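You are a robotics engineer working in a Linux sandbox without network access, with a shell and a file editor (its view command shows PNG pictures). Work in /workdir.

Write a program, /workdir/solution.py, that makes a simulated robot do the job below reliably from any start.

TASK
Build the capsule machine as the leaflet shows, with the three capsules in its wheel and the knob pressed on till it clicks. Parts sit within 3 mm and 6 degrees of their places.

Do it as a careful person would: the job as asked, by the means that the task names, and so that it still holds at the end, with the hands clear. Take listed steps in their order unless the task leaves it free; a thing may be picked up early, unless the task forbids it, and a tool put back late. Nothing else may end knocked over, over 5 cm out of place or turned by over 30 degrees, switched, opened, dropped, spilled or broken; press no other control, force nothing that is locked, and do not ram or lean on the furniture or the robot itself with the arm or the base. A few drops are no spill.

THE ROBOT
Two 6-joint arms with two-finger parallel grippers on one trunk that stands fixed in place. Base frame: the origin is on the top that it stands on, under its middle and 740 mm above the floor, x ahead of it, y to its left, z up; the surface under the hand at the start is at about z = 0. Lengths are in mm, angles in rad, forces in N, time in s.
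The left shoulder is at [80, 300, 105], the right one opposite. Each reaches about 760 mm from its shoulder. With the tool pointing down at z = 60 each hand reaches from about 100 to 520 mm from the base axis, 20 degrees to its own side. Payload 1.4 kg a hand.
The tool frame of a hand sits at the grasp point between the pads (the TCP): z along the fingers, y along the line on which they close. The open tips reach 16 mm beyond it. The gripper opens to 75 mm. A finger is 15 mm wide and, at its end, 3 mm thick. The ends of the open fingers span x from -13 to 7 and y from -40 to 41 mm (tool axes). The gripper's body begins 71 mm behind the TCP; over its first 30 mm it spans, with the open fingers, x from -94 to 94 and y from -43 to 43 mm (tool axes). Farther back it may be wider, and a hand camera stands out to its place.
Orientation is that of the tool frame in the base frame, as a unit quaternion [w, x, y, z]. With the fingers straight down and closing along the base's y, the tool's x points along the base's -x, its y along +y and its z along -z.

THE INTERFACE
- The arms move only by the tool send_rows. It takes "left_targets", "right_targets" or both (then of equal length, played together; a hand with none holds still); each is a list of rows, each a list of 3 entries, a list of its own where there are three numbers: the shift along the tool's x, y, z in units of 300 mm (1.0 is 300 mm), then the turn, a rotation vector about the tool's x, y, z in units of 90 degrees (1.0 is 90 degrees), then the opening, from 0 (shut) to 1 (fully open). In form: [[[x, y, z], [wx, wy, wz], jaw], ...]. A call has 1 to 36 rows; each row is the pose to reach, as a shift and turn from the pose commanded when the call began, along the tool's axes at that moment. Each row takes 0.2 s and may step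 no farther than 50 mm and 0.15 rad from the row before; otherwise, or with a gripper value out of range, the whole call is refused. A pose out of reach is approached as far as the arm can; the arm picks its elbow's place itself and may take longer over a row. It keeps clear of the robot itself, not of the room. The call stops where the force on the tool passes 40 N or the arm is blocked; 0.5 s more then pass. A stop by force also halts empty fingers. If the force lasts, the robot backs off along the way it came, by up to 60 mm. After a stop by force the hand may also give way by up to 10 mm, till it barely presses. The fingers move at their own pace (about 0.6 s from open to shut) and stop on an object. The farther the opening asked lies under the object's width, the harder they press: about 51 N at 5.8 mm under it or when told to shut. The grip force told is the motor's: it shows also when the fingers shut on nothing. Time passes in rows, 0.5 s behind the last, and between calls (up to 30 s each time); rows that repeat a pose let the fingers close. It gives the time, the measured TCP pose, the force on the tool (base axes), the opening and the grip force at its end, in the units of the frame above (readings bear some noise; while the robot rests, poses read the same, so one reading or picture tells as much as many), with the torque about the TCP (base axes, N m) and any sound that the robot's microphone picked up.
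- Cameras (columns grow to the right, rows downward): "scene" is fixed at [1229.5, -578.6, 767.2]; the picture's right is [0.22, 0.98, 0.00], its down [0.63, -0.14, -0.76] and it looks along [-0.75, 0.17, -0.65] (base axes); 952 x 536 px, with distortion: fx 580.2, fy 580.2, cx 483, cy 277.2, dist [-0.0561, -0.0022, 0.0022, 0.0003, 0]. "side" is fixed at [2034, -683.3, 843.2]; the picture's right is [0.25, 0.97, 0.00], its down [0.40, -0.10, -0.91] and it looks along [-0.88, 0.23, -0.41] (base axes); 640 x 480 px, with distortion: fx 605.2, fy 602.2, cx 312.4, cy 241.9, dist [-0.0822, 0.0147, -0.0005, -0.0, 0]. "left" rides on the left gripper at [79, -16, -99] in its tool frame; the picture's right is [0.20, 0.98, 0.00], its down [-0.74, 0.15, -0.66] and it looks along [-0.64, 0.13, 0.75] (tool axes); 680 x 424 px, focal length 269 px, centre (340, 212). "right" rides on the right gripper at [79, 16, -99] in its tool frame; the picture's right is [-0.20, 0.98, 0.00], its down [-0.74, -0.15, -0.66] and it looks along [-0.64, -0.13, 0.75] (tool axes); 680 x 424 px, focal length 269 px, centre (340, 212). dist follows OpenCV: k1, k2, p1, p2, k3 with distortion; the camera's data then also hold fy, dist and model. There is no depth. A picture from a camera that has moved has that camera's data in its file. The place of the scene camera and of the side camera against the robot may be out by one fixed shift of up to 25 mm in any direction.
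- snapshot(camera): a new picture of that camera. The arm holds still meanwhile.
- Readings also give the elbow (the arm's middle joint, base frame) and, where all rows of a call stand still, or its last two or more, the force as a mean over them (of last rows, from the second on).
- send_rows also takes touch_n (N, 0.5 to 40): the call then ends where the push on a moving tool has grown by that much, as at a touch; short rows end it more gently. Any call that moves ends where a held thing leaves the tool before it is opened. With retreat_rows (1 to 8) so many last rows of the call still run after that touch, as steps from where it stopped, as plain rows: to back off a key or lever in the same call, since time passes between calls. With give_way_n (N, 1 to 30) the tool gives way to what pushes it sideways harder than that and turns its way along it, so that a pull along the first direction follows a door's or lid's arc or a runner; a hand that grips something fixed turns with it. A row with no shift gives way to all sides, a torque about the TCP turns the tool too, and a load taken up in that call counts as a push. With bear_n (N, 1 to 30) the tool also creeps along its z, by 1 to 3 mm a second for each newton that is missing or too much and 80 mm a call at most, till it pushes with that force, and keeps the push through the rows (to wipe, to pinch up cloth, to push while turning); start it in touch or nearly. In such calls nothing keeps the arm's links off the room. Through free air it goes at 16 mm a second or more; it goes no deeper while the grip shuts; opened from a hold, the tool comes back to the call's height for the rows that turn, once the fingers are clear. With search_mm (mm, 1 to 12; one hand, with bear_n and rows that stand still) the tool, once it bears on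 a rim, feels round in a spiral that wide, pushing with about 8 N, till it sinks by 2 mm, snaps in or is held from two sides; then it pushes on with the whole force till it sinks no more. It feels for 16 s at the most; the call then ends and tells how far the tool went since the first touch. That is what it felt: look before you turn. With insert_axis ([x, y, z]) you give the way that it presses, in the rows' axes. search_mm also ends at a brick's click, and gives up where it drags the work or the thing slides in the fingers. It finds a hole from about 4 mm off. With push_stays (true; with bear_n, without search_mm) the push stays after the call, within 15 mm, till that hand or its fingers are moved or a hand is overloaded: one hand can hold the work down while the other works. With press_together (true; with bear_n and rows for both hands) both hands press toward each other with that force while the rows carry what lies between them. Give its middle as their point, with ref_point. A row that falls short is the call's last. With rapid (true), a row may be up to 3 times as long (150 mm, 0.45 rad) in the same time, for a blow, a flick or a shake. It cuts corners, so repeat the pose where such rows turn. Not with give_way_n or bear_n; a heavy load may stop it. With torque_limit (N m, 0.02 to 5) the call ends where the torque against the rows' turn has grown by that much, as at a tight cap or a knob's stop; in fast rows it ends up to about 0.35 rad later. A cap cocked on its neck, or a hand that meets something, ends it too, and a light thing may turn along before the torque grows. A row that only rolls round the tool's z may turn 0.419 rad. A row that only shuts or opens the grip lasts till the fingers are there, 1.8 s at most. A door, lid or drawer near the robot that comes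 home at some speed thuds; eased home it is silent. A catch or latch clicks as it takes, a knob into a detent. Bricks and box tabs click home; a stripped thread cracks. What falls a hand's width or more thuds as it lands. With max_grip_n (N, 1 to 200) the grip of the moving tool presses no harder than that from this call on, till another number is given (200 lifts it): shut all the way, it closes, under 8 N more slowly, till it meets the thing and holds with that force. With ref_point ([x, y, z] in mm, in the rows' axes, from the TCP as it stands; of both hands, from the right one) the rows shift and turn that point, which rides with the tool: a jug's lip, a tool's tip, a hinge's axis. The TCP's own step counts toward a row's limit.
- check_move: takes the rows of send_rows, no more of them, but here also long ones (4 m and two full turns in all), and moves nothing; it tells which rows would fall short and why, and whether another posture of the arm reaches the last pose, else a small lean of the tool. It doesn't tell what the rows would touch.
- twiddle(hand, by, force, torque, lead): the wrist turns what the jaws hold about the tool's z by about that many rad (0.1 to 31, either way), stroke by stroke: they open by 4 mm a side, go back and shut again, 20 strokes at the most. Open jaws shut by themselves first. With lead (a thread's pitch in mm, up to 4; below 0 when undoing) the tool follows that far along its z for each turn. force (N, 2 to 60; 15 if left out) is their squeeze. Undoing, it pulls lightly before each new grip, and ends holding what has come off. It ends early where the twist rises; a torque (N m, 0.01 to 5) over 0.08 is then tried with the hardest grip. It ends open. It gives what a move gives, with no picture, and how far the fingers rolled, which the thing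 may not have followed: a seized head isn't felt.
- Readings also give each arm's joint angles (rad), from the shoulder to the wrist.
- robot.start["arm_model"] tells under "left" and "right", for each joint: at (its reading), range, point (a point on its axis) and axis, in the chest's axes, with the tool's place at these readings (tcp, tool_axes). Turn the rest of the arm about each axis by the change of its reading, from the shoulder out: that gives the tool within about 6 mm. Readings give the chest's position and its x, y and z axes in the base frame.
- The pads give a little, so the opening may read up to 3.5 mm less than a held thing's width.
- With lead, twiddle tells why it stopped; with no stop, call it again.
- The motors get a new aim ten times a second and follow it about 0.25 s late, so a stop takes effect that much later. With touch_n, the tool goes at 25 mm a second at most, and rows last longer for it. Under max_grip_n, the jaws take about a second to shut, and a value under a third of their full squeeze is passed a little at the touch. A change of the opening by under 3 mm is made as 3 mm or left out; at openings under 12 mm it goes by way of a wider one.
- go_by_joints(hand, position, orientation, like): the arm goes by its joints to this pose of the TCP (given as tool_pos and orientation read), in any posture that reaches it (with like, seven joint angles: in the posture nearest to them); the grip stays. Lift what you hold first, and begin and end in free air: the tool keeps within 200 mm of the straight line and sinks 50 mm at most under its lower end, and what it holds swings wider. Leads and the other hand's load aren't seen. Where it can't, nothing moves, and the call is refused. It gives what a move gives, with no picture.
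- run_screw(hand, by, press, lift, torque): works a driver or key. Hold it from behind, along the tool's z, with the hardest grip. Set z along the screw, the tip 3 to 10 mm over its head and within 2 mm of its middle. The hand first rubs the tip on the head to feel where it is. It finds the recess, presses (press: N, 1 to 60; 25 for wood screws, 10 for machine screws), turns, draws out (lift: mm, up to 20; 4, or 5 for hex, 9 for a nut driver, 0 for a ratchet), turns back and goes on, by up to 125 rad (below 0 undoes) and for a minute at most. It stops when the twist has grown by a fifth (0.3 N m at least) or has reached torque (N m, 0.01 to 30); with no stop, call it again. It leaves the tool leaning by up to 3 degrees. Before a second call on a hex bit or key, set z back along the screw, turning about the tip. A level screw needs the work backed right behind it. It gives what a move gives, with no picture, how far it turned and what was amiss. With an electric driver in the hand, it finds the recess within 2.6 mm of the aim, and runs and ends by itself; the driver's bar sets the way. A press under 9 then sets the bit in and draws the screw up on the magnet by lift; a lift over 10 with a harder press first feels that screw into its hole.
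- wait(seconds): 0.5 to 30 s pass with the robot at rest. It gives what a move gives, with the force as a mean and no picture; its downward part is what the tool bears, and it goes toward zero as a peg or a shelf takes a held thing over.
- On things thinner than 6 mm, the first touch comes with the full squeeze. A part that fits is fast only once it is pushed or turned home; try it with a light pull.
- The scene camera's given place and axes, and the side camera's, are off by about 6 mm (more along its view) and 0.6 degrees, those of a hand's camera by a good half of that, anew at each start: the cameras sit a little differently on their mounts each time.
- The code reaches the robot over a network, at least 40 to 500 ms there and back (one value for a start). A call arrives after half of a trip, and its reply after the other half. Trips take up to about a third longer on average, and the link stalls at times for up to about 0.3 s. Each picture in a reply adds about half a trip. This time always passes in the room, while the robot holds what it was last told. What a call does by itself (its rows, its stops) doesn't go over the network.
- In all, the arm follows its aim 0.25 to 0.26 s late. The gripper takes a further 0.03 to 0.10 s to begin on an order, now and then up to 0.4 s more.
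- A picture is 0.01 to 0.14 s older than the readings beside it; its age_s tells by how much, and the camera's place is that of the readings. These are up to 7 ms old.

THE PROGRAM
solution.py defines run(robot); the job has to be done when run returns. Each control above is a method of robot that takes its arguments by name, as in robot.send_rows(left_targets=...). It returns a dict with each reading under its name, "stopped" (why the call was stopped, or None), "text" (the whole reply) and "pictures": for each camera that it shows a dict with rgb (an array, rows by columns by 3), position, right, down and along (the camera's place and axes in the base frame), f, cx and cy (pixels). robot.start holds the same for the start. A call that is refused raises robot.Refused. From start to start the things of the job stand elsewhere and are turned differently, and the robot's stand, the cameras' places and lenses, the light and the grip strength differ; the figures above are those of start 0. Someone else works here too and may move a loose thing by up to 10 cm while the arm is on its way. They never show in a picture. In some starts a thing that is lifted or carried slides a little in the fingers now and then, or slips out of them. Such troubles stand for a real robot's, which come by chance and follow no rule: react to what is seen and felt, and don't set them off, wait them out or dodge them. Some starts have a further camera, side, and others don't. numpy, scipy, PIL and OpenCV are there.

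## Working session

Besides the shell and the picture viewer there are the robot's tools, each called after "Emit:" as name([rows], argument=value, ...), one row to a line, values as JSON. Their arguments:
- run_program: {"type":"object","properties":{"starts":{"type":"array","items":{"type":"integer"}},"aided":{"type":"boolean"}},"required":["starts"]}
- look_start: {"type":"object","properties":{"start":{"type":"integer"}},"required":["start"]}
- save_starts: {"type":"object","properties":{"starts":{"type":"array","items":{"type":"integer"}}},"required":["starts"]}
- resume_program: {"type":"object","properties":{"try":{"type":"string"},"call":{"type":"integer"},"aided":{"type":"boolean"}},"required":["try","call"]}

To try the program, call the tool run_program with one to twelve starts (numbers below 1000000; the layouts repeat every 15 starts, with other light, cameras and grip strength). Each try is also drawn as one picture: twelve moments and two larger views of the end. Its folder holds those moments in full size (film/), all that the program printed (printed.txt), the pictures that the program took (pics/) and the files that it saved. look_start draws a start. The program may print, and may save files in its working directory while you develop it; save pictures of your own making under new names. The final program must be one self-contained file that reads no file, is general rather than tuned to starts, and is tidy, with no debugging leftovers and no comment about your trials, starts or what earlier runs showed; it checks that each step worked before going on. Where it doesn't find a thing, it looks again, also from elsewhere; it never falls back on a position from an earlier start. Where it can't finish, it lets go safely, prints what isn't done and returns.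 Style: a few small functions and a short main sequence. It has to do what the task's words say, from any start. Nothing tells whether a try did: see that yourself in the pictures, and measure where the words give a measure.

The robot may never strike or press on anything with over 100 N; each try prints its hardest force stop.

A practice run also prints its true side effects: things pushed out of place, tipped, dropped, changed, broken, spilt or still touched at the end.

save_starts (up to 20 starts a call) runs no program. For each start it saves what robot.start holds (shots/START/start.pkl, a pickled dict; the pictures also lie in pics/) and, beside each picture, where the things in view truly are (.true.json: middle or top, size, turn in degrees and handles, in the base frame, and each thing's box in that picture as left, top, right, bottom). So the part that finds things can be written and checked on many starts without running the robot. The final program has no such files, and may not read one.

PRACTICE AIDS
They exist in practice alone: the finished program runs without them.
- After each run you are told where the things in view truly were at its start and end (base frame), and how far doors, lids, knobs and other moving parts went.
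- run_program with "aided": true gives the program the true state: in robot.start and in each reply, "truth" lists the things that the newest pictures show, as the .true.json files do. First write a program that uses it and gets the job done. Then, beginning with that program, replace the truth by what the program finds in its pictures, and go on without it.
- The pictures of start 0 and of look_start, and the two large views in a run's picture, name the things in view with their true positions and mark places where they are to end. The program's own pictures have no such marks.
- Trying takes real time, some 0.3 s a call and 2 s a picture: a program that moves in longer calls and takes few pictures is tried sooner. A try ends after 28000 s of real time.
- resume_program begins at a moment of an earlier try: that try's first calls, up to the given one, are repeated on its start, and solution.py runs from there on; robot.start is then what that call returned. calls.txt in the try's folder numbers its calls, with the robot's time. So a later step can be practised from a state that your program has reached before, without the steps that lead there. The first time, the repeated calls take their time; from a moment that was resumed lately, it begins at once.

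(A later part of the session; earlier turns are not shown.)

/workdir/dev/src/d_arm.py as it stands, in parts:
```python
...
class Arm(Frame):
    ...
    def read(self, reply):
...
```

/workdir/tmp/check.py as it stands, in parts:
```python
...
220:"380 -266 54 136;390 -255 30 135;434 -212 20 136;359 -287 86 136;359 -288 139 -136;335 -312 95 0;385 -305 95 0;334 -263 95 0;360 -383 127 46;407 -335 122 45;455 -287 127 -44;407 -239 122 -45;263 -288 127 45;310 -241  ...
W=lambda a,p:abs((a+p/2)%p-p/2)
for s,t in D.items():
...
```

Emit:
run_program(starts=[272,274,267,268,269,270,271,273,275,278,279,281])

```text
start 272: the program ran to its end; ended at 1900 s after 1247 calls; force stops 0; side effects: none; picture: runs/065_start272/film.png
truly, at the start (base frame, mm): machine housing middle [386.0, -255.0, 54.0], turned 133.0 degrees; capsule ramp middle [307.0, -19.0, 20.0], turned 142.0 degrees; catch cup middle [273.0, 64.0, 14.0], turned -92.0 degrees; deck plate middle [492.0, -480.0, 14.0], turned 49.0 degrees; dosing wheel middle [685.0, -668.0, 59.0], turned 43.0 degrees; prize capsule middle [700.0, -503.0, 15.0], turned 178.0 degrees; prize capsule middle [764.0, -571.0, 15.0], turned -140.0 degrees; prize capsule middle [764.0, -398.0, 15.0], turned -149.0 degrees; grooved post middle [203.0, 6.0, 47.0], turned 119.0 degrees; window pane middle [279.0, -95.0, 52.0], turned 135.0 degrees; grooved post middle [74.0, -118.0, 47.0], turned 147.0 degrees; window pane middle [244.0, -131.0, 52.0], turned 135.0 degrees; grooved post middle [151.0, -27.0, 47.0], turned 127.0 degrees; window pane middle [209.0, -166.0, 52.0], turned 135.0 degrees; grooved post middle [33.0, -181.0, 47.0], turned 124.0 degrees; window pane middle [173.0, -202.0, 52.0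], turned 135.0 degrees
truly, at the end (base frame, mm): machine housing middle [386.0, -255.0, 54.0], turned 133.0 degrees; capsule ramp middle [397.0, -246.0, 30.0], turned 133.0 degrees; catch cup middle [443.0, -204.0, 20.0], turned 133.0 degrees; deck plate middle [364.0, -276.0, 86.0], turned 133.0 degrees; dosing wheel middle [365.0, -277.0, 139.0], turned 43.0 degrees; prize capsule middle [339.0, -299.0, 95.0], turned -116.0 degrees; prize capsule middle [342.0, -250.0, 95.0], turned -177.0 degrees; prize capsule middle [389.0, -300.0, 95.0], turned -107.0 degrees; grooved post middle [368.0, -180.0, 127.0], turned 133.0 degrees; window pane middle [414.0, -230.0, 122.0], turned 133.0 degrees; grooved post middle [460.0, -279.0, 127.0], turned 133.0 degrees; window pane middle [410.0, -325.0, 122.0], turned -137.0 degrees; grooved post middle [268.0, -272.0, 127.0], turned 132.0 degrees; window pane middle [319.0, -226.0, 122.0], turned -137.0 degrees; grooved post middle [360.0, -372.0, 127.0], turned 44.0 degrees; window pane middle [314.0, -322.0, 122.0], turned 133.0 degrees
Trying again: the knob is not where it was
The capsule machine is built.

start 274: the program ran to its end; ended at 1748 s after 1104 calls; force stops 0; side effects: none; picture: runs/065_start274/film.png
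truly, at the start (base frame, mm): machine housing middle [405.0, -261.0, 54.0], turned 136.0 degrees; capsule ramp middle [377.0, -68.0, 20.0], turned -118.0 degrees; catch cup middle [522.0, -142.0, 14.0], turned -155.0 degrees; deck plate middle [488.0, -458.0, 14.0], turned -138.0 degrees; dosing wheel middle [593.0, -649.0, 59.0], turned -160.0 degrees; prize capsule middle [569.0, -191.0, 15.0], turned -135.0 degrees; prize capsule middle [664.0, -486.0, 15.0], turned -143.0 degrees; prize capsule middle [725.0, -429.0, 15.0], turned -152.0 degrees; grooved post middle [278.0, -46.0, 47.0], turned 95.0 degrees; window pane middle [264.0, -127.0, 52.0], turned 143.0 degrees; grooved post middle [96.0, 19.0, 47.0], turned 166.0 degrees; window pane middle [234.0, -166.0, 52.0], turned 143.0 degrees; grooved post middle [157.0, 0.0, 47.0], turned 152.0 degrees; window pane middle [204.0, -206.0, 52.0], turned 143.0 degrees; grooved post middle [110.0, -68.0, 47.0], turned 153.0 degrees; window pane middle [173.0, -246.0, 52.0], turned 143.0 degrees
truly, at the end (base frame, mm): machine housing middle [405.0, -261.0, 54.0], turned 136.0 degrees; capsule ramp middle [415.0, -251.0, 30.0], turned 136.0 degrees; catch cup middle [459.0, -207.0, 20.0], turned 136.0 degrees; deck plate middle [384.0, -283.0, 86.0], turned 136.0 degrees; dosing wheel middle [385.0, -283.0, 139.0], turned -44.0 degrees; prize capsule middle [352.0, -266.0, 96.0], turned -109.0 degrees; prize capsule middle [360.0, -307.0, 95.0], turned -65.0 degrees; prize capsule middle [415.0, -300.0, 95.0], turned -172.0 degrees; grooved post middle [386.0, -379.0, 127.0], turned 47.0 degrees; window pane middle [433.0, -330.0, 122.0], turned -135.0 degrees; grooved post middle [481.0, -282.0, 127.0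], turned -44.0 degrees; window pane middle [433.0, -234.0, 122.0], turned 136.0 degrees; grooved post middle [288.0, -284.0, 127.0], turned 46.0 degrees; window pane middle [336.0, -236.0, 122.0], turned -134.0 degrees; grooved post middle [383.0, -187.0, 127.0], turned 136.0 degrees; window pane middle [337.0, -332.0, 122.0], turned 136.0 degrees
The capsule machine is built.

start 267: the program ran to its end; ended at 1631 s after 1105 calls; force stops 0; side effects: none; picture: runs/065_start267/film.png
truly, at the start (base frame, mm): machine housing middle [323.0, -308.0, 54.0], turned 129.0 degrees; capsule ramp middle [220.0, 100.0, 20.0], turned -164.0 degrees; catch cup middle [398.0, -154.0, 14.0], turned 37.0 degrees; deck plate middle [417.0, -496.0, 14.0], turned 130.0 degrees; dosing wheel middle [546.0, -610.0, 59.0], turned 43.0 degrees; prize capsule middle [656.0, -478.0, 15.0], turned -143.0 degrees; prize capsule middle [713.0, -536.0, 15.0], turned -133.0 degrees; prize capsule middle [684.0, -616.0, 15.0], turned -137.0 degrees; grooved post middle [293.0, -37.0, 47.0], turned 150.0 degrees; window pane middle [260.0, -95.0, 52.0], turned 135.0 degrees; grooved post middle [152.0, -33.0, 47.0], turned 151.0 degrees; window pane middle [225.0, -130.0, 52.0], turned 135.0 degrees; grooved post middle [55.0, -127.0, 47.0], turned 106.0 degrees; window pane middle [189.0, -165.0, 52.0], turned 135.0 degrees; grooved post middle [2.0, -102.0, 47.0], turned 104.0 degrees; window pane middle [153.0, -200.0, 52.0], turned 135.0 degrees
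truly, at the end (base frame, mm): machine housing middle [323.0, -308.0, 54.0], turned 129.0 degrees; capsule ramp middle [334.0, -300.0, 30.0], turned 129.0 degrees; catch cup middle [383.0, -261.0, 20.0], turned 129.0 degrees; deck plate middle [299.0, -328.0, 86.0], turned 129.0 degrees; dosing wheel middle [300.0, -328.0, 139.0], turned 39.0 degrees; prize capsule middle [273.0, -349.0, 95.0], turned -124.0 degrees; prize capsule middle [328.0, -352.0, 96.0], turned -152.0 degrees; prize capsule middle [278.0, -300.0, 95.0], turned -175.0 degrees; grooved post middle [310.0, -232.0, 127.0], turned 130.0 degrees; window pane middle [257.0, -275.0, 122.0], turned -141.0 degrees; grooved post middle [204.0, -317.0, 127.0], turned 39.0 degrees; window pane middle [342.0, -380.0, 122.0], turned -141.0 degrees; grooved post middle [289.0, -423.0, 127.0], turned 38.0 degrees; window pane middle [247.0, -370.0, 122.0], turned -51.0 degrees; grooved post middle [395.0, -338.0, 127.0], turned -51.0 degrees; window pane middle [353.0, -285.0, 122.0], turned -51.0 degrees
Trying again: no clear way for the right arm
The capsule machine is built.

start 268: the program ran to its end; ended at 2020 s after 1183 calls; force stops 0; side effects: none; picture: runs/065_start268/film.png
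truly, at the start (base frame, mm): machine housing middle [419.0, -234.0, 54.0], turned 125.0 degrees; capsule ramp middle [202.0, -410.0, 20.0], turned -134.0 degrees; catch cup middle [315.0, 8.0, 14.0], turned 139.0 degrees; deck plate middle [485.0, -446.0, 14.0], turned 133.0 degrees; dosing wheel middle [564.0, -587.0, 59.0], turned 47.0 degrees; prize capsule middle [779.0, -565.0, 15.0], turned 96.0 degrees; prize capsule middle [673.0, -470.0, 15.0], turned 158.0 degrees; prize capsule middle [811.0, -473.0, 15.0], turned 124.0 degrees; grooved post middle [166.0, -4.0, 47.0], turned 126.0 degrees; window pane middle [257.0, -81.0, 52.0], turned 137.0 degrees; grooved post middle [230.0, 60.0, 47.0], turned 104.0 degrees; window pane middle [223.0, -118.0, 52.0], turned 137.0 degrees; grooved post middle [59.0, -81.0, 47.0], turned 143.0 degrees; window pane middle [188.0, -154.0, 52.0], turned 137.0 degrees; grooved post middle [87.0, 21.0, 47.0], turned 165.0 degrees; window pane middle [154.0, -190.0, 52.0], turned 137.0 degrees
truly, at the end (base frame, mm): machine housing middle [419.0, -234.0, 54.0], turned 125.0 degrees; capsule ramp middle [430.0, -225.0, 30.0], turned 125.0 degrees; catch cup middle [482.0, -190.0, 20.0], turned 125.0 degrees; deck plate middle [395.0, -251.0, 86.0], turned 125.0 degrees; dosing wheel middle [395.0, -252.0, 139.0], turned 125.0 degrees; prize capsule middle [368.0, -271.0, 95.0], turned 140.0 degrees; prize capsule middle [375.0, -224.0, 95.0], turned 134.0 degrees; prize capsule middle [407.0, -284.0, 96.0], turned -133.0 degrees; grooved post middle [378.0, -346.0, 127.0], turned 35.0 degrees; window pane middle [434.0, -306.0, 122.0], turned -145.0 degrees; grooved post middle [300.0, -234.0, 127.0], turned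 122.0 degrees; window pane middle [356.0, -196.0, 122.0], turned -145.0 degrees; grooved post middle [489.0, -267.0, 127.0], turned 125.0 degrees; window pane middle [450.0, -212.0, 122.0], turned 125.0 degrees; grooved post middle [411.0, -156.0, 127.0], turned 35.0 degrees; window pane middle [339.0, -291.0, 122.0], turned 125.0 degrees
Trying again: the wheel has moved
The capsule machine is built.

start 269: the program ran to its end; ended at 1623 s after 1095 calls; force stops 0; side effects: none; picture: runs/065_start269/film.png
truly, at the start (base frame, mm): machine housing middle [375.0, -269.0, 54.0], turned 146.0 degrees; capsule ramp middle [446.0, -74.0, 20.0], turned 106.0 degrees; catch cup middle [317.0, 84.0, 14.0], turned 144.0 degrees; deck plate middle [489.0, -456.0, 14.0], turned 136.0 degrees; dosing wheel middle [644.0, -656.0, 59.0], turned 168.0 degrees; prize capsule middle [522.0, -604.0, 15.0], turned 159.0 degrees; prize capsule middle [594.0, -536.0, 15.0], turned -166.0 degrees; prize capsule middle [729.0, -578.0, 15.0], turned -93.0 degrees; grooved post middle [203.0, 12.0, 47.0], turned 140.0 degrees; window pane middle [290.0, -81.0, 52.0], turned 127.0 degrees; grooved post middle [162.0, -7.0, 47.0], turned 142.0 degrees; window pane middle [250.0, -111.0, 52.0], turned 127.0 degrees; grooved post middle [60.0, -170.0, 47.0], turned 130.0 degrees; window pane middle [210.0, -141.0, 52.0], turned 127.0 degrees; grooved post middle [65.0, -103.0, 47.0], turned 157.0 degrees; window pane middle [170.0, -171.0, 52.0], turned 127.0 degrees
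truly, at the end (base frame, mm): machine housing middle [375.0, -269.0, 54.0], turned 146.0 degrees; capsule ramp middle [382.0, -257.0, 30.0], turned 146.0 degrees; catch cup middle [418.0, -205.0, 20.0], turned 146.0 degrees; deck plate middle [359.0, -294.0, 86.0], turned 146.0 degrees; dosing wheel middle [360.0, -294.0, 139.0], turned -125.0 degrees; prize capsule middle [341.0, -321.0, 95.0], turned -131.0 degrees; prize capsule middle [331.0, -275.0, 95.0], turned -155.0 degrees; prize capsule middle [386.0, -313.0, 95.0], turned -103.0 degrees; grooved post middle [453.0, -275.0, 127.0], turned 56.0 degrees; window pane middle [302.0, -255.0, 122.0], turned -124.0 degrees; grooved post middle [264.0, -312.0, 127.0], turned 56.0 degrees; window pane middle [397.0, -237.0, 122.0], turned 146.0 degrees; grooved post middle [378.0, -388.0, 127.0], turned 56.0 degrees; window pane middle [415.0, -331.0, 122.0], turned 56.0 degrees; grooved post middle [340.0, -199.0, 127.0], turned 146.0 degrees; window pane middle [321.0, -351.0, 122.0], turned -34.0 degrees
The capsule machine is built.

start 270: the program ran to its end; ended at 1618 s after 1129 calls; force stops 0; side effects: none; picture: runs/065_start270/film.png
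truly, at the start (base frame, mm): machine housing middle [387.0, -268.0, 54.0], turned 128.0 degrees; capsule ramp middle [225.0, 69.0, 20.0], turned 54.0 degrees; catch cup middle [462.0, -70.0, 14.0], turned 179.0 degrees; deck plate middle [480.0, -472.0, 14.0], turned 147.0 degrees; dosing wheel middle [656.0, -582.0, 59.0], turned -69.0 degrees; prize capsule middle [792.0, -395.0, 15.0], turned -92.0 degrees; prize capsule middle [710.0, -485.0, 15.0], turned -36.0 degrees; prize capsule middle [793.0, -553.0, 15.0], turned 169.0 degrees; grooved post middle [133.0, -150.0, 47.0], turned 100.0 degrees; window pane middle [337.0, -57.0, 52.0], turned 134.0 degrees; grooved post middle [141.0, 37.0, 47.0], turned 122.0 degrees; window pane middle [301.0, -92.0, 52.0], turned 134.0 degrees; grooved post middle [62.0, -103.0, 47.0], turned 127.0 degrees; window pane middle [266.0, -127.0, 52.0], turned 134.0 degrees; grooved post middle [216.0, -16.0, 47.0], turned 140.0 degrees; window pane middle [230.0, -161.0, 52.0], turned 134.0 degrees
truly, at the end (base frame, mm): machine housing middle [387.0, -268.0, 54.0], turned 128.0 degrees; capsule ramp middle [399.0, -260.0, 30.0], turned 128.0 degrees; catch cup middle [448.0, -221.0, 20.0], turned 128.0 degrees; deck plate middle [363.0, -287.0, 86.0], turned 128.0 degrees; dosing wheel middle [363.0, -287.0, 139.0], turned -52.0 degrees; prize capsule middle [337.0, -313.0, 94.0], turned 28.0 degrees; prize capsule middle [343.0, -260.0, 95.0], turned -37.0 degrees; prize capsule middle [384.0, -312.0, 95.0], turned -6.0 degrees; grooved post middle [375.0, -191.0, 127.0], turned 128.0 degrees; window pane middle [417.0, -244.0, 122.0], turned 128.0 degrees; grooved post middle [353.0, -382.0, 127.0], turned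 -52.0 degrees; window pane middle [311.0, -330.0, 122.0], turned 129.0 degrees; grooved post middle [269.0, -276.0, 127.0], turned 38.0 degrees; window pane middle [322.0, -234.0, 122.0], turned -142.0 degrees; grooved post middle [460.0, -298.0, 127.0], turned 129.0 degrees; window pane middle [407.0, -340.0, 122.0], turned -141.0 degrees
Trying again: the wheel has swung in the fingers
Trying again: the capsule has moved
The capsule machine is built.

start 271: the program ran to its end; ended at 1843 s after 1247 calls; force stops 0; side effects: none; picture: runs/065_start271/film.png
truly, at the start (base frame, mm): machine housing middle [354.0, -309.0, 54.0], turned -48.0 degrees; capsule ramp middle [519.0, -171.0, 20.0], turned 91.0 degrees; catch cup middle [354.0, -2.0, 14.0], turned -57.0 degrees; deck plate middle [491.0, -435.0, 14.0], turned 137.0 degrees; dosing wheel middle [617.0, -591.0, 59.0], turned 167.0 degrees; prize capsule middle [705.0, -500.0, 15.0], turned -63.0 degrees; prize capsule middle [775.0, -555.0, 15.0], turned -97.0 degrees; prize capsule middle [759.0, -465.0, 15.0], turned 114.0 degrees; grooved post middle [239.0, 66.0, 47.0], turned 145.0 degrees; window pane middle [259.0, -117.0, 52.0], turned 144.0 degrees; grooved post middle [134.0, 56.0, 47.0], turned 135.0 degrees; window pane middle [229.0, -157.0, 52.0], turned 144.0 degrees; grooved post middle [66.0, -135.0, 47.0], turned 117.0 degrees; window pane middle [199.0, -197.0, 52.0], turned 144.0 degrees; grooved post middle [-7.0, -126.0, 47.0], turned 132.0 degrees; window pane middle [169.0, -238.0, 52.0], turned 144.0 degrees
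truly, at the end (base frame, mm): machine housing middle [354.0, -309.0, 54.0], turned -48.0 degrees; capsule ramp middle [344.0, -318.0, 30.0], turned -48.0 degrees; catch cup middle [297.0, -360.0, 20.0], turned -48.0 degrees; deck plate middle [377.0, -290.0, 86.0], turned -48.0 degrees; dosing wheel middle [377.0, -291.0, 139.0], turned -49.0 degrees; prize capsule middle [360.0, -258.0, 94.0], turned 62.0 degrees; prize capsule middle [396.0, -319.0, 95.0], turned -118.0 degrees; prize capsule middle [397.0, -260.0, 95.0], turned 114.0 degrees; grooved post middle [281.0, -284.0, 127.0], turned 132.0 degrees; window pane middle [422.0, -341.0, 122.0], turned -138.0 degrees; grooved post middle [382.0, -193.0, 127.0], turned 42.0 degrees; window pane middle [428.0, -245.0, 122.0], turned 132.0 degrees; grooved post middle [372.0, -386.0, 127.0], turned 42.0 degrees; window pane middle [331.0, -239.0, 122.0], turned -139.0 degrees; grooved post middle [473.0, -295.0, 127.0], turned 132.0 degrees; window pane middle [326.0, -335.0, 122.0], turned 132.0 degrees
Trying again: the right hand has lost its load
Trying again: the left arm is held up
The capsule machine is built.

start 273: the simulator could not run this start; take another

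start 275: the program ran to its end; ended at 1708 s after 1182 calls; force stops 0; side effects: none; picture: runs/065_start275/film.png
truly, at the start (base frame, mm): machine housing middle [410.0, -244.0, 54.0], turned 129.0 degrees; capsule ramp middle [188.0, 103.0, 20.0], turned -45.0 degrees; catch cup middle [318.0, 1.0, 14.0], turned 124.0 degrees; deck plate middle [517.0, -451.0, 14.0], turned 147.0 degrees; dosing wheel middle [701.0, -627.0, 59.0], turned 106.0 degrees; prize capsule middle [690.0, -461.0, 15.0], turned 32.0 degrees; prize capsule middle [754.0, -491.0, 15.0], turned -168.0 degrees; prize capsule middle [549.0, -613.0, 15.0], turned -13.0 degrees; grooved post middle [149.0, -33.0, 47.0], turned 96.0 degrees; window pane middle [237.0, -106.0, 52.0], turned 137.0 degrees; grooved post middle [124.0, 11.0, 47.0], turned 167.0 degrees; window pane middle [203.0, -142.0, 52.0], turned 137.0 degrees; grooved post middle [51.0, -117.0, 47.0], turned 119.0 degrees; window pane middle [169.0, -179.0, 52.0], turned 137.0 degrees; grooved post middle [79.0, -81.0, 47.0], turned 136.0 degrees; window pane middle [134.0, -215.0, 52.0], turned 137.0 degrees
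truly, at the end (base frame, mm): machine housing middle [410.0, -244.0, 54.0], turned 129.0 degrees; capsule ramp middle [421.0, -235.0, 30.0], turned 129.0 degrees; catch cup middle [470.0, -197.0, 20.0], turned 129.0 degrees; deck plate middle [386.0, -263.0, 86.0], turned 129.0 degrees; dosing wheel middle [386.0, -264.0, 139.0], turned 129.0 degrees; prize capsule middle [405.0, -289.0, 95.0], turned 6.0 degrees; prize capsule middle [360.0, -284.0, 95.0], turned -113.0 degrees; prize capsule middle [364.0, -238.0, 95.0], turned 3.0 degrees; grooved post middle [377.0, -359.0, 127.0], turned -49.0 degrees; window pane middle [429.0, -316.0, 122.0], turned -141.0 degrees; grooved post middle [396.0, -168.0, 127.0], turned 129.0 degrees; window pane middle [344.0, -211.0, 122.0], turned -141.0 degrees; grooved post middle [291.0, -254.0, 127.0], turned 129.0 degrees; window pane middle [334.0, -306.0, 122.0], turned 129.0 degrees; grooved post middle [482.0, -273.0, 127.0], turned 129.0 degrees; window pane middle [440.0, -221.0, 122.0], turned -51.0 degrees
The capsule machine is built.

start 278: the program ran to its end; ended at 1430 s after 1062 calls; force stops 0; side effects: none; picture: runs/065_start278/film.png
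truly, at the start (base frame, mm): machine housing middle [304.0, -184.0, 54.0], turned 130.0 degrees; capsule ramp middle [424.0, -63.0, 20.0], turned 73.0 degrees; catch cup middle [367.0, 3.0, 14.0], turned -55.0 degrees; deck plate middle [418.0, -381.0, 14.0], turned -29.0 degrees; dosing wheel middle [553.0, -608.0, 59.0], turned 102.0 degrees; prize capsule middle [660.0, -389.0, 15.0], turned -113.0 degrees; prize capsule middle [480.0, -514.0, 15.0], turned -63.0 degrees; prize capsule middle [713.0, -475.0, 15.0], turned -101.0 degrees; grooved post middle [119.0, 96.0, 47.0], turned 163.0 degrees; window pane middle [207.0, -22.0, 52.0], turned 136.0 degrees; grooved post middle [204.0, 111.0, 47.0], turned 146.0 degrees; window pane middle [173.0, -58.0, 52.0], turned 136.0 degrees; grooved post middle [12.0, -147.0, 47.0], turned 172.0 degrees; window pane middle [138.0, -94.0, 52.0], turned 136.0 degrees; grooved post middle [-46.0, -71.0, 47.0], turned 141.0 degrees; window pane middle [103.0, -130.0, 52.0], turned 136.0 degrees
truly, at the end (base frame, mm): machine housing middle [304.0, -184.0, 54.0], turned 130.0 degrees; capsule ramp middle [315.0, -176.0, 30.0], turned 130.0 degrees; catch cup middle [363.0, -135.0, 20.0], turned 130.0 degrees; deck plate middle [281.0, -204.0, 86.0], turned 130.0 degrees; dosing wheel middle [282.0, -204.0, 139.0], turned 130.0 degrees; prize capsule middle [261.0, -176.0, 95.0], turned -124.0 degrees; prize capsule middle [253.0, -226.0, 95.0], turned 5.0 degrees; prize capsule middle [303.0, -229.0, 95.0], turned -57.0 degrees; grooved post middle [377.0, -212.0, 127.0], turned 130.0 degrees; window pane middle [334.0, -160.0, 122.0], turned 130.0 degrees; grooved post middle [185.0, -194.0, 127.0], turned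 131.0 degrees; window pane middle [229.0, -247.0, 122.0], turned -51.0 degrees; grooved post middle [290.0, -107.0, 127.0], turned 131.0 degrees; window pane middle [238.0, -151.0, 122.0], turned 39.0 degrees; grooved post middle [272.0, -299.0, 127.0], turned 129.0 degrees; window pane middle [324.0, -256.0, 122.0], turned 40.0 degrees
The capsule machine is built.

start 279: the program ran to its end; ended at 1583 s after 1168 calls; force stops 0; side effects: none; picture: runs/065_start279/film.png
truly, at the start (base frame, mm): machine housing middle [308.0, -291.0, 54.0], turned 133.0 degrees; capsule ramp middle [329.0, 29.0, 20.0], turned 14.0 degrees; catch cup middle [455.0, -191.0, 14.0], turned -124.0 degrees; deck plate middle [456.0, -400.0, 14.0], turned 137.0 degrees; dosing wheel middle [666.0, -578.0, 59.0], turned 111.0 degrees; prize capsule middle [650.0, -411.0, 15.0], turned 9.0 degrees; prize capsule middle [727.0, -478.0, 15.0], turned -17.0 degrees; prize capsule middle [758.0, -414.0, 15.0], turned -176.0 degrees; grooved post middle [130.0, -20.0, 47.0], turned 104.0 degrees; window pane middle [263.0, -73.0, 52.0], turned 130.0 degrees; grooved post middle [170.0, 80.0, 47.0], turned 129.0 degrees; window pane middle [224.0, -105.0, 52.0], turned 130.0 degrees; grooved post middle [17.0, -81.0, 47.0], turned 162.0 degrees; window pane middle [186.0, -137.0, 52.0], turned 130.0 degrees; grooved post middle [99.0, 34.0, 47.0], turned 136.0 degrees; window pane middle [148.0, -169.0, 52.0], turned 130.0 degrees
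truly, at the end (base frame, mm): machine housing middle [308.0, -291.0, 54.0], turned 133.0 degrees; capsule ramp middle [318.0, -282.0, 30.0], turned 133.0 degrees; catch cup middle [364.0, -239.0, 20.0], turned 134.0 degrees; deck plate middle [286.0, -312.0, 86.0], turned 133.0 degrees; dosing wheel middle [286.0, -312.0, 139.0], turned 134.0 degrees; prize capsule middle [261.0, -335.0, 95.0], turned 32.0 degrees; prize capsule middle [262.0, -288.0, 95.0], turned -58.0 degrees; prize capsule middle [308.0, -337.0, 95.0], turned 159.0 degrees; grooved post middle [190.0, -309.0, 127.0], turned -47.0 degrees; window pane middle [236.0, -359.0, 122.0], turned -47.0 degrees; grooved post middle [283.0, -408.0, 127.0], turned 43.0 degrees; window pane middle [336.0, -266.0, 122.0], turned 133.0 degrees; grooved post middle [382.0, -315.0, 127.0], turned -47.0 degrees; window pane middle [240.0, -263.0, 122.0], turned 43.0 degrees; grooved post middle [289.0, -216.0, 127.0], turned 43.0 degrees; window pane middle [333.0, -361.0, 122.0], turned 43.0 degrees
Trying again: out of reach for the right arm
Trying again: no clear way for the right arm
The capsule machine is built.

start 281: the program ran to its end; ended at 843 s after 478 calls; force stops 0; side effects: none; picture: runs/065_start281/film.png
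truly, at the start (base frame, mm): machine housing middle [439.0, -226.0, 54.0], turned -44.0 degrees; capsule ramp middle [279.0, -384.0, 20.0], turned 3.0 degrees; catch cup middle [265.0, 90.0, 14.0], turned -14.0 degrees; deck plate middle [506.0, -433.0, 14.0], turned 141.0 degrees; dosing wheel middle [729.0, -448.0, 59.0], turned 39.0 degrees; prize capsule middle [816.0, -386.0, 15.0], turned 8.0 degrees; prize capsule middle [617.0, -561.0, 15.0], turned 172.0 degrees; prize capsule middle [529.0, -591.0, 15.0], turned -89.0 degrees; grooved post middle [147.0, -46.0, 47.0], turned 125.0 degrees; window pane middle [294.0, -70.0, 52.0], turned 144.0 degrees; grooved post middle [194.0, 109.0, 47.0], turned 140.0 degrees; window pane middle [265.0, -111.0, 52.0], turned 144.0 degrees; grooved post middle [33.0, -183.0, 47.0], turned 120.0 degrees; window pane middle [235.0, -151.0, 52.0], turned 144.0 degrees; grooved post middle [137.0, 13.0, 47.0], turned 172.0 degrees; window pane middle [206.0, -192.0, 52.0], turned 144.0 degrees
truly, at the end (base frame, mm): machine housing middle [439.0, -226.0, 54.0], turned -44.0 degrees; capsule ramp middle [429.0, -237.0, 30.0], turned -43.0 degrees; catch cup middle [386.0, -281.0, 20.0], turned -44.0 degrees; deck plate middle [460.0, -205.0, 86.0], turned -44.0 degrees; dosing wheel middle [461.0, -205.0, 139.0], turned 47.0 degrees; prize capsule middle [484.0, -228.0, 95.0], turned 13.0 degrees; prize capsule middle [617.0, -561.0, 15.0], turned 172.0 degrees; prize capsule middle [434.0, -181.0, 95.0], turned -91.0 degrees; grooved post middle [147.0, -46.0, 47.0], turned 125.0 degrees; window pane middle [294.0, -70.0, 52.0], turned 144.0 degrees; grooved post middle [194.0, 109.0, 47.0], turned 140.0 degrees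; window pane middle [265.0, -111.0, 52.0], turned 144.0 degrees; grooved post middle [33.0, -183.0, 47.0], turned 120.0 degrees; window pane middle [235.0, -151.0, 52.0], turned 144.0 degrees; grooved post middle [137.0, 13.0, 47.0], turned 172.0 degrees; window pane middle [206.0, -192.0, 52.0], turned 144.0 degrees
Trying again: the post is not where it was
Trying again: no grip brings the capsule to its place
Trying again: no grip brings the capsule to its place
Trying again: no grip brings the capsule to its place
Trying again: no grip brings the capsule to its place
Trying again: no grip brings the capsule to its place
Stopped: no grip brings the capsule to its place
Not in place: lid, knob, capsule, post, post, post, post, pane, pane, pane, pane
```

```bash
cd /workdir; python - <<'E'
s=open('tmp/check.py').read();a=s.index('D={');b=s.index('W=lambda')
D='''D={272:"386 -255 54 133;397 -246 30 133;443 -204 20 133;364 -276 86 133;365 -277 139 43;339 -299 95 0;342 -250 95 0;389 -300 95 0;368 -180 127 133;414 -230 122 133;460 -279 127 133;410 -325 122 -137;268 -272 127 132;319 -226 122 -137;360 -372 127 44;314 -322 122 133",
274:"405 -261 54 136;415 -251 30 136;459 -207 20 136;384 -283 86 136;385 -283 139 -44;352 -266 96 0;360 -307 95 0;415 -300 95 0;386 -379 127 47;433 -330 122 -135;481 -282 127 -44;433 -234 122 136;288 -284 127 46;336 -236 122 -134;383 -187 127 136;337 -332 122 136",
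267:"323 -308 54 129;334 -300 30 129;383 -261 20 129;299 -328 86 129;300 -328 139 39;273 -349 95 0;328 -352 96 0;278 -300 95 0;310 -232 127 130;257 -275 122 -141;204 -317 127 39;342 -380 122 -141;289 -423 127 38;247 -370 122 -51;395 -338 127 -51;353 -285 122 -51",
268:"419 -234 54 125;430 -225 30 125;482 -190 20 125;395 -251 86 125;395 -252 139 125;368 -271 95 0;375 -224 95 0;407 -284 96 0;378 -346 127 35;434 -306 122 -145;300 -234 127 122;356 -196 122 -145;489 -267 127 125;450 -212 122 125;411 -156 127 35;339 -291 122 125",
269:"375 -269 54 146;382 -257 30 146;418 -205 20 146;359 -294 86 146;360 -294 139 -125;341 -321 95 0;331 -275 95 0;386 -313 95 0;453 -275 127 56;302 -255 122 -124;264 -312 127 56;397 -237 122 146;378 -388 127 56;415 -331 122 56;340 -199 127 146;321 -351 122 -34",
270:"387 -268 54 128;399 -260 30 128;448 -221 20 128;363 -287 86 128;363 -287 139 -52;337 -313 94 0;343 -260 95 0;384 -312 95 0;375 -191 127 128;417 -244 122 128;353 -382 127 -52;311 -330 122 129;269 -276 127 38;322 -234 122 -142;460 -298 127 129;407 -340 122 -141",
271:"354 -309 54 -48;344 -318 30 -48;297 -360 20 -48;377 -290 86 -48;377 -291 139 -49;360 -258 94 0;396 -319 95 0;397 -260 95 0;281 -284 127 132;422 -341 122 -138;382 -193 127 42;428 -245 122 132;372 -386 127 42;331 -239 122 -139;473 -295 127 132;326 -335 122 132",
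275:"410 -244 54 129;421 -235 30 129;470 -197 20 129;386 -263 86 129;386 -264 139 129;405 -289 95 0;360 -284 95 0;364 -238 95 0;377 -359 127 -49;429 -316 122 -141;396 -168 127 129;344 -211 122 -141;291 -254 127 129;334 -306 122 129;482 -273 127 129;440 -221 122 -51",
278:"304 -184 54 130;315 -176 30 130;363 -135 20 130;281 -204 86 130;282 -204 139 130;261 -176 95 0;253 -226 95 0;303 -229 95 0;377 -212 127 130;334 -160 122 130;185 -194 127 131;229 -247 122 -51;290 -107 127 131;238 -151 122 39;272 -299 127 129;324 -256 122 40",
279:"308 -291 54 133;318 -282 30 133;364 -239 20 134;286 -312 86 133;286 -312 139 134;261 -335 95 0;262 -288 95 0;308 -337 95 0;190 -309 127 -47;236 -359 122 -47;283 -408 127 43;336 -266 122 133;382 -315 127 -47;240 -263 122 43;289 -216 127 43;333 -361 122 43"}
'''
open('tmp/check.py','w').write(s[:a]+D+s[b:])
E
python tmp/check.py; cat > tmp/ends.py <<'E'
import cv2,glob,numpy as np,sys
I=[];run=sys.argv[1]
for s in sys.argv[2:]:
    fs=sorted(glob.glob('/workdir/runs/%s_start%s/pics/*_right.png'%(run,s)),key=lambda f:int(f.split('/')[-1].split('_')[0]))
    a=cv2.resize(cv2.imread(fs[-1]),(352,220));b=cv2.resize(cv2.imread(sorted(glob.glob('/workdir/runs/%s_start%s/film/*'%(run,s)))[-1]),(390,220),interpolation=cv2.INTER_AREA);cv2.putText(a,s,(4,18),0,.6,(0,0,255),2);I.append(np.hstack([a,b]))
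I+=[I[0]*0]*(len(I)%2)
cv2.imwrite('/workdir/tmp/a.png',np.vstack([np.hstack(I[i:i+2]) for i in range(0,len(I),2)]))
E
python tmp/ends.py 065 272 274 267 268 269 270 271 275 278 279; ls runs/065_start281/pics | grep png | sort -n | sed 's/.png//;s/_\(.\).*/\1/' | tr '\n' ' '
```

```text
272 ramp 1.1mm/0° cup 1.7mm/0° deck 0.5mm/0° wheel 1.8mm/0° posts 0.9mm/1° panes 1.3mm/0° capsules [[0, 34], [34, -1], [-35, -2]]
274 ramp 0.6mm/0° cup 1.5mm/0° deck 0.4mm/0° wheel 0.9mm/0° posts 1.3mm/1° panes 1.6mm/1° capsules [[35, 10], [0, 34], [-34, -9]]
267 ramp 1.3mm/0° cup 1.5mm/0° deck 1.3mm/0° wheel 1.2mm/0° posts 1.1mm/1° panes 1.0mm/0° capsules [[0, 35], [-37, -6], [35, 0]]
268 ramp 1.2mm/0° cup 0.2mm/0° deck 0.6mm/0° wheel 1.0mm/0° posts 0.9mm/3° panes 1.1mm/0° capsules [[-1, 33], [33, 0], [-34, 9]]
269 ramp 1.2mm/0° cup 0.2mm/0° deck 0.8mm/0° wheel 1.8mm/1° posts 1.5mm/0° panes 1.1mm/0° capsules [[-1, 32], [33, 0], [-34, 0]]
270 ramp 1.1mm/0° cup 0.5mm/0° deck 0.6mm/0° wheel 0.6mm/0° posts 1.7mm/1° panes 2.1mm/1° capsules [[-5, 37], [33, 0], [-33, -1]]
271 ramp 1.2mm/0° cup 0.6mm/0° deck 1.3mm/0° wheel 2.2mm/1° posts 1.3mm/0° panes 2.0mm/1° capsules [[-34, 9], [36, -5], [-8, 35]]
275 ramp 0.5mm/0° cup 1.5mm/0° deck 0.7mm/0° wheel 1.3mm/0° posts 1.2mm/2° panes 1.0mm/0° capsules [[-32, 2], [0, 34], [34, 2]]
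278 ramp 1.5mm/0° cup 0.5mm/0° deck 0.7mm/0° wheel 1.2mm/0° posts 0.9mm/1° panes 1.0mm/1° capsules [[34, -2], [1, 36], [-34, 0]]
279 ramp 1.3mm/0° cup 0.6mm/1° deck 0.5mm/0° wheel 0.5mm/1° posts 0.9mm/0° panes 1.3mm/0° capsules [[0, 34], [34, 2], [-34, 1]]
000l 000r 000s 000s 006s 011r 014r 018r 025l 028l 031l 035s 036s 043r 052s 053s 057r 063r 065r 069r 075r 084r 090s 093s 094r 095l 101r 102l 111r 112l 117r 118s 126r 131r 133r 135r 140r 144s 147s 148r 149l 153r 154l 164r 165l 170r 171s 180r 186r 188r 195r 202r 207s 210s 211r 212l 218r 219l 221r 222l 231r 232l 238r 239s 247r 250r 254r 260r 265r 266s 268s 269r 270s 274r 275s 284r 285s 290s 292r 293s 302r 303s 308r 309s 314r 316r 318r 320r 324r 328s 331s 332r 333l 336r 337l 346r 347l 352r 353s 359r 361r 363r 369r 376r 379s 382s 383r 384l 390r 391l 397r 398l 403r 404s 411r 413r 415r 418r 422r 424s 427s 428r 429l 435r 436l 438r 439l 445r 446l 450r 451l 456r 457s 466s 467s 470r 477s 478s 481r 487s 488s 491r 497s 498s 501r 507s 508s 511r 
```

View /workdir/tmp/a.png

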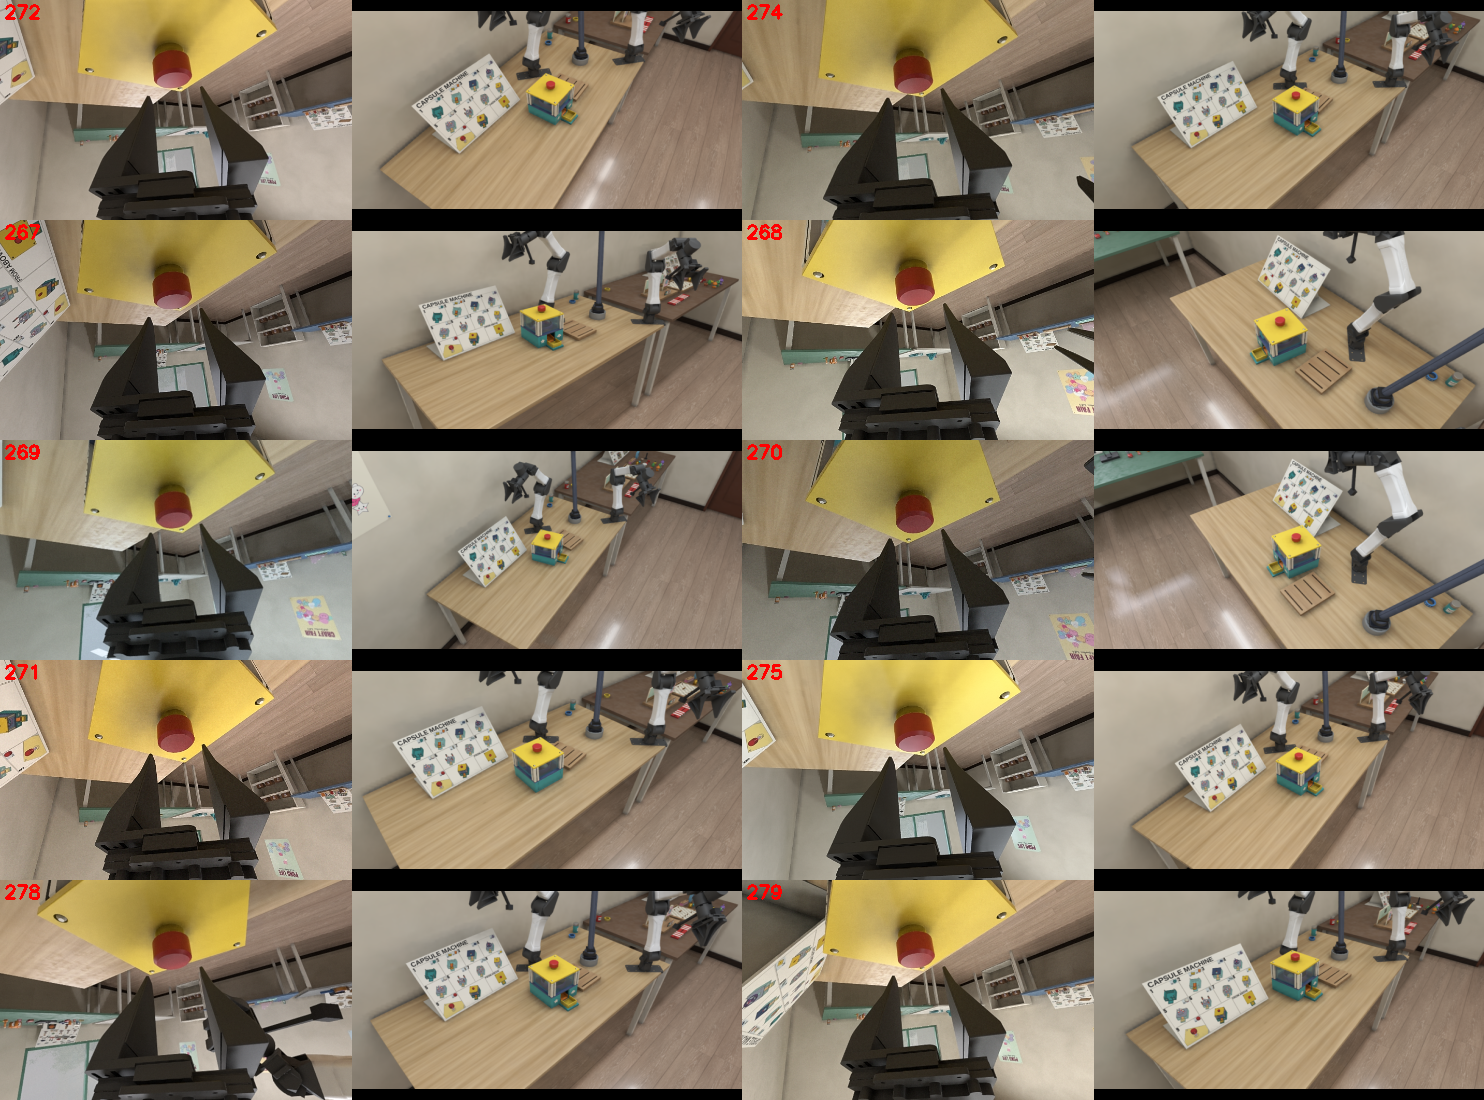

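View /workdir/runs/065_start281/film.png

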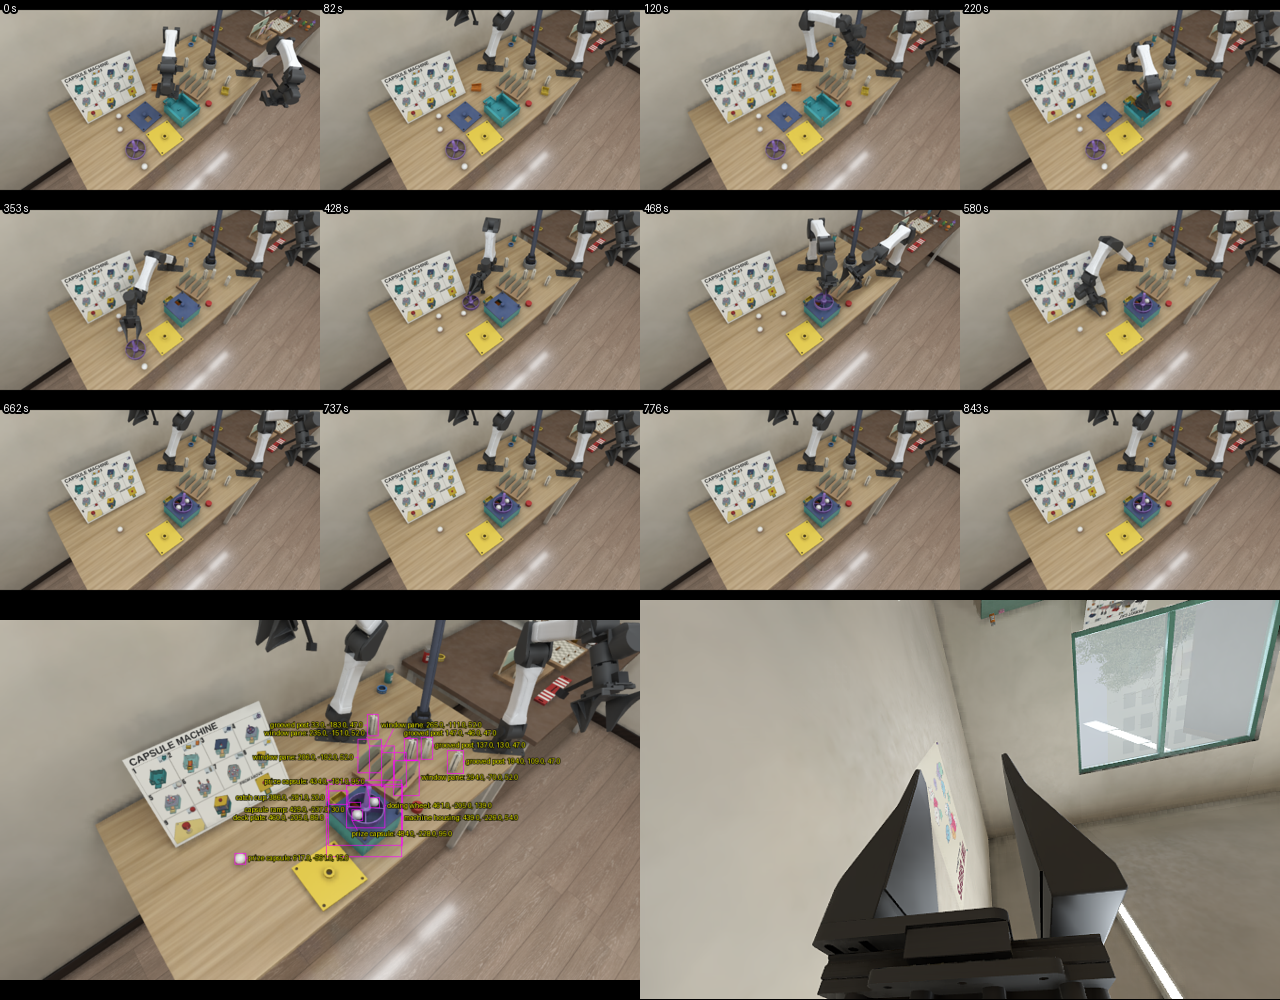

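```bash
cd /workdir; cp solution.py dev/solution_065.py; cp -r dev/src dev/src_065; grep -n "ADVANCE\|PLAN" runs/040_start221/log.txt | cut -c1-150; for r in runs/036_start{196,200,202,203,204,205,207,208} runs/040_start{213,219,222,223,224,226,234}; do echo -n "${r: -3}: "; grep " PLAN .*housing" $r/log.txt | sed 's/.*PLAN \([a-z]*\).* merit \([-0-9]*\).*/\1 \2/' | awk '{if($1!=p)printf " %s",$1; printf " %s",$2;p=$1}'; echo; done
```

```text
77:[  9 c 26 t  70 cpu 12] ADVANCE cup
93:[ 10 c 27 t  70 cpu 13] PLAN cup right merit 28 tilt 40 grip [-0. -5. 27.] to housing 0.0 -107.0 6.0 0.0 0.0 0.0
223:[ 30 c 95 t 154 cpu 17] ADVANCE ramp
237:[ 31 c 96 t 154 cpu 17] PLAN ramp right merit 36 tilt 0 grip [-0. -0. 26.] to housing 0.0 -44.7 10.0 0.0 0.0 0.0
349:[ 47 c151 t 222 cpu 20] ADVANCE deck
362:[ 48 c152 t 222 cpu 20] PLAN deck right merit 40 tilt 40 grip [ 2. -3. 24.] to housing 0.0 0.0 72.0 0.0 0.0 0.0
450:[ 62 c205 t 298 cpu 23] ADVANCE wheel
462:[ 63 c206 t 298 cpu 26] RAKEPLAN capsule2 r 769 merit 71 tilt 88 z 104 from [ 796. -398.] to [ 462. -440.] r 452
496:[ 68 c236 t 342 cpu 26] ADVANCE wheel
507:[ 69 c237 t 342 cpu 27] RAKEPLAN capsule2 r 770 merit 83 tilt 90 z 105 from [ 796. -398.] to [ 462. -440.] r 453
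555:[ 76 c261 t 378 cpu 28] ADVANCE wheel
566:[ 77 c262 t 378 cpu 29] PLAN wheel right merit 44 tilt 90 grip [ -1.   1. 105.] to table 491.1 -519.7 0.0 0.0 0.0 0.0
633:[ 88 c301 t 414 cpu 31] ADVANCE wheel
645:[ 89 c302 t 414 cpu 32] PLAN wheel right merit 53 tilt 32 grip [  0.   0. 104.] to housing 0.0 0.0 80.0 0.0 0.0 90.0
746:[105 c357 t 474 cpu 34] ADVANCE capsule
757:[106 c358 t 474 cpu 36] PLAN capsule0 right merit 44 tilt 32 grip [-5.  0. 22.] to housing -34.0 0.0 110.0 0.0 0.0 15.0
844:[120 c408 t 542 cpu 38] ADVANCE capsule
854:[121 c409 t 542 cpu 43] PLAN capsule2 right merit 18 tilt 24 grip [-1. -4. 23.] to housing 34.0 0.0 100.0 0.0 0.0 45.0
938:[135 c454 t 608 cpu 45] ADVANCE capsule
947:[136 c455 t 608 cpu 49] PLAN capsule1 right merit 17 tilt 48 grip [-6. -2. 21.] to housing 0.0 34.0 120.0 0.0 0.0 75.0
1031:[151 c501 t 675 cpu 51] ADVANCE post
1039:[152 c502 t 675 cpu 53] PLAN post1 right merit 51 tilt 32 grip [-5.  0. 65.] to housing 68.0 -68.0 80.0 0.0 0.0 0.0
1145:[168 c564 t 756 cpu 55] ADVANCE post
1153:[169 c565 t 756 cpu 56] PLAN post2 right merit 42 tilt 56 grip [-7.  0. 75.] to housing 68.0 68.0 80.0 0.0 0.0 0.0
1257:[185 c615 t 825 cpu 58] ADVANCE post
1265:[186 c616 t 825 cpu 59] PLAN post0 right merit 53 tilt 24 grip [-0. -4. 65.] to housing -68.0 -68.0 80.0 0.0 0.0 0.0
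1353:[200 c668 t 892 cpu 61] ADVANCE post
1361:[201 c669 t 892 cpu 64] PLAN post3 left merit 36 tilt 64 grip [ 7.  4. 61.] to table 398.8 -78.5 0.0 0.0 0.0 90.0
1447:[211 c731 t 964 cpu 67] ADVANCE post
1455:[212 c732 t 964 cpu 67] PLAN post3 left merit 46 tilt 48 grip [ 7. -0. 63.] to housing -68.0 68.0 80.0 0.0 0.0 180.0
1583:[230 c796 t1035 cpu 71] ADVANCE pane
1591:[231 c797 t1035 cpu 74] PLAN pane0 right merit 37 tilt 48 grip [-20.   0.  66.] to housing 0.0 68.0 80.0 0.0 0.0 180.0
1788:[257 c899 t1153 cpu 78] ADVANCE pane
1796:[258 c900 t1153 cpu 81] PLAN pane3 right merit 45 tilt 32 grip [-20.   0.  66.] to housing 0.0 -68.0 80.0 0.0 0.0 180.0
1900:[272 c955 t1225 cpu 84] ADVANCE pane
1908:[273 c956 t1225 cpu 85] PLAN pane1 right merit 46 tilt 40 grip [ 0.  0. 66.] to housing 68.0 0.0 80.0 -0.0 -0.0 -90.0
2015:[287 c1011 t1305 cpu 88] ADVANCE pane
2023:[288 c1012 t1305 cpu 89] PLAN pane2 right merit 48 tilt 40 grip [ 0.  0. 66.] to housing -68.0 0.0 80.0 -0.0 -0.0 -90.0
2200:[314 c1094 t1413 cpu 96] ADVANCE lid
2208:[315 c1095 t1413 cpu 97] PLAN lid right merit 48 tilt 40 grip [-5.  1. 22.] to housing 0.0 0.0 164.0 0.0 0.0 90.0
2280:[329 c1145 t1482 cpu100] ADVANCE knob
2287:[330 c1146 t1482 cpu100] PLAN knob right merit 48 tilt 32 grip [-4. -2. 20.] to housing 0.0 0.0 184.0 0.0 0.0 30.0
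196:  cup 40 ramp 49 deck 52 wheel 51 capsule 31 33 45 post 51 52 52 52 pane 32 47 48 49 lid 48 knob 48
200:  cup 43 48 ramp 33 deck 53 wheel 54 capsule 43 43 21 post 48 50 47 52 pane 34 42 43 34 lid 48 knob 46
202:  cup 42 ramp 33 deck 53 wheel 51 capsule 33 45 45 post 48 51 51 52 pane 38 44 45 47 lid 49 knob 47
203:  cup 45 41 ramp 33 deck 53 wheel 48 capsule 31 43 45 post 44 48 53 53 pane 27 24 32 42 lid 48 knob 48
204:  cup 45 ramp 33 deck 53 wheel 35 capsule 28 42 42 post 26 50 51 52 pane 33 35 38 33 lid 48 48 knob 48
205:  cup 45 ramp 33 deck 53 wheel 51 capsule 29 44 44 post 49 49 51 51 pane 39 39 50 40 39 lid 46 knob 46
207:  cup 45 ramp 33 deck 53 wheel 53 52 capsule 36 42 45 post 40 45 52 52 pane 29 39 42 43 lid 49 knob 48
208:  cup 28 40 ramp 33 deck 53 wheel 55 capsule 25 44 45 post 46 51 51 52 52 pane 26 33 39 43
213:  cup 43 ramp 30 deck 53 wheel 52 capsule 30 41 41 post 51 51 52 53 pane 40 42 43 40 lid 46 knob 48
219:  cup 45 ramp 33 deck 53 wheel 47 capsule 26 41 41 post 29 49 45 39 52 52 pane 33 33 38 38 lid 48 knob 48
222:  cup 45 ramp 33 deck 53 wheel 53 capsule 30 42 44 post 40 49 51 52 pane 27 39 41 43 lid 49 knob 47
223:  cup 31 ramp 33 deck 53 wheel 55 capsule 29 43 43 post 46 51 52 52 pane 31 40 43 22 lid 46 knob 48
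224:  cup 43 ramp 30 deck 53 wheel 48 capsule 27 43 43 post 48 50 52 52 pane 40 43 44 45 lid 48 knob 48
226:  cup 40 ramp 49 deck 52 wheel 50 capsule 31 32 45 post 51 52 52 52 pane 29 47 49 49 lid 48 knob 48
234:  cup 45 ramp 33 deck 53 wheel 46 capsule 39 41 23 post 27 50 52 52 pane 32 35 38 37 lid 47 knob 48
```

Emit:
save_starts(starts=[281])

```text
shots/281: start.pkl, pics/000_scene.true.json, pics/000_right.true.json, pics/000_left.true.json, pics/000_side.true.json
```

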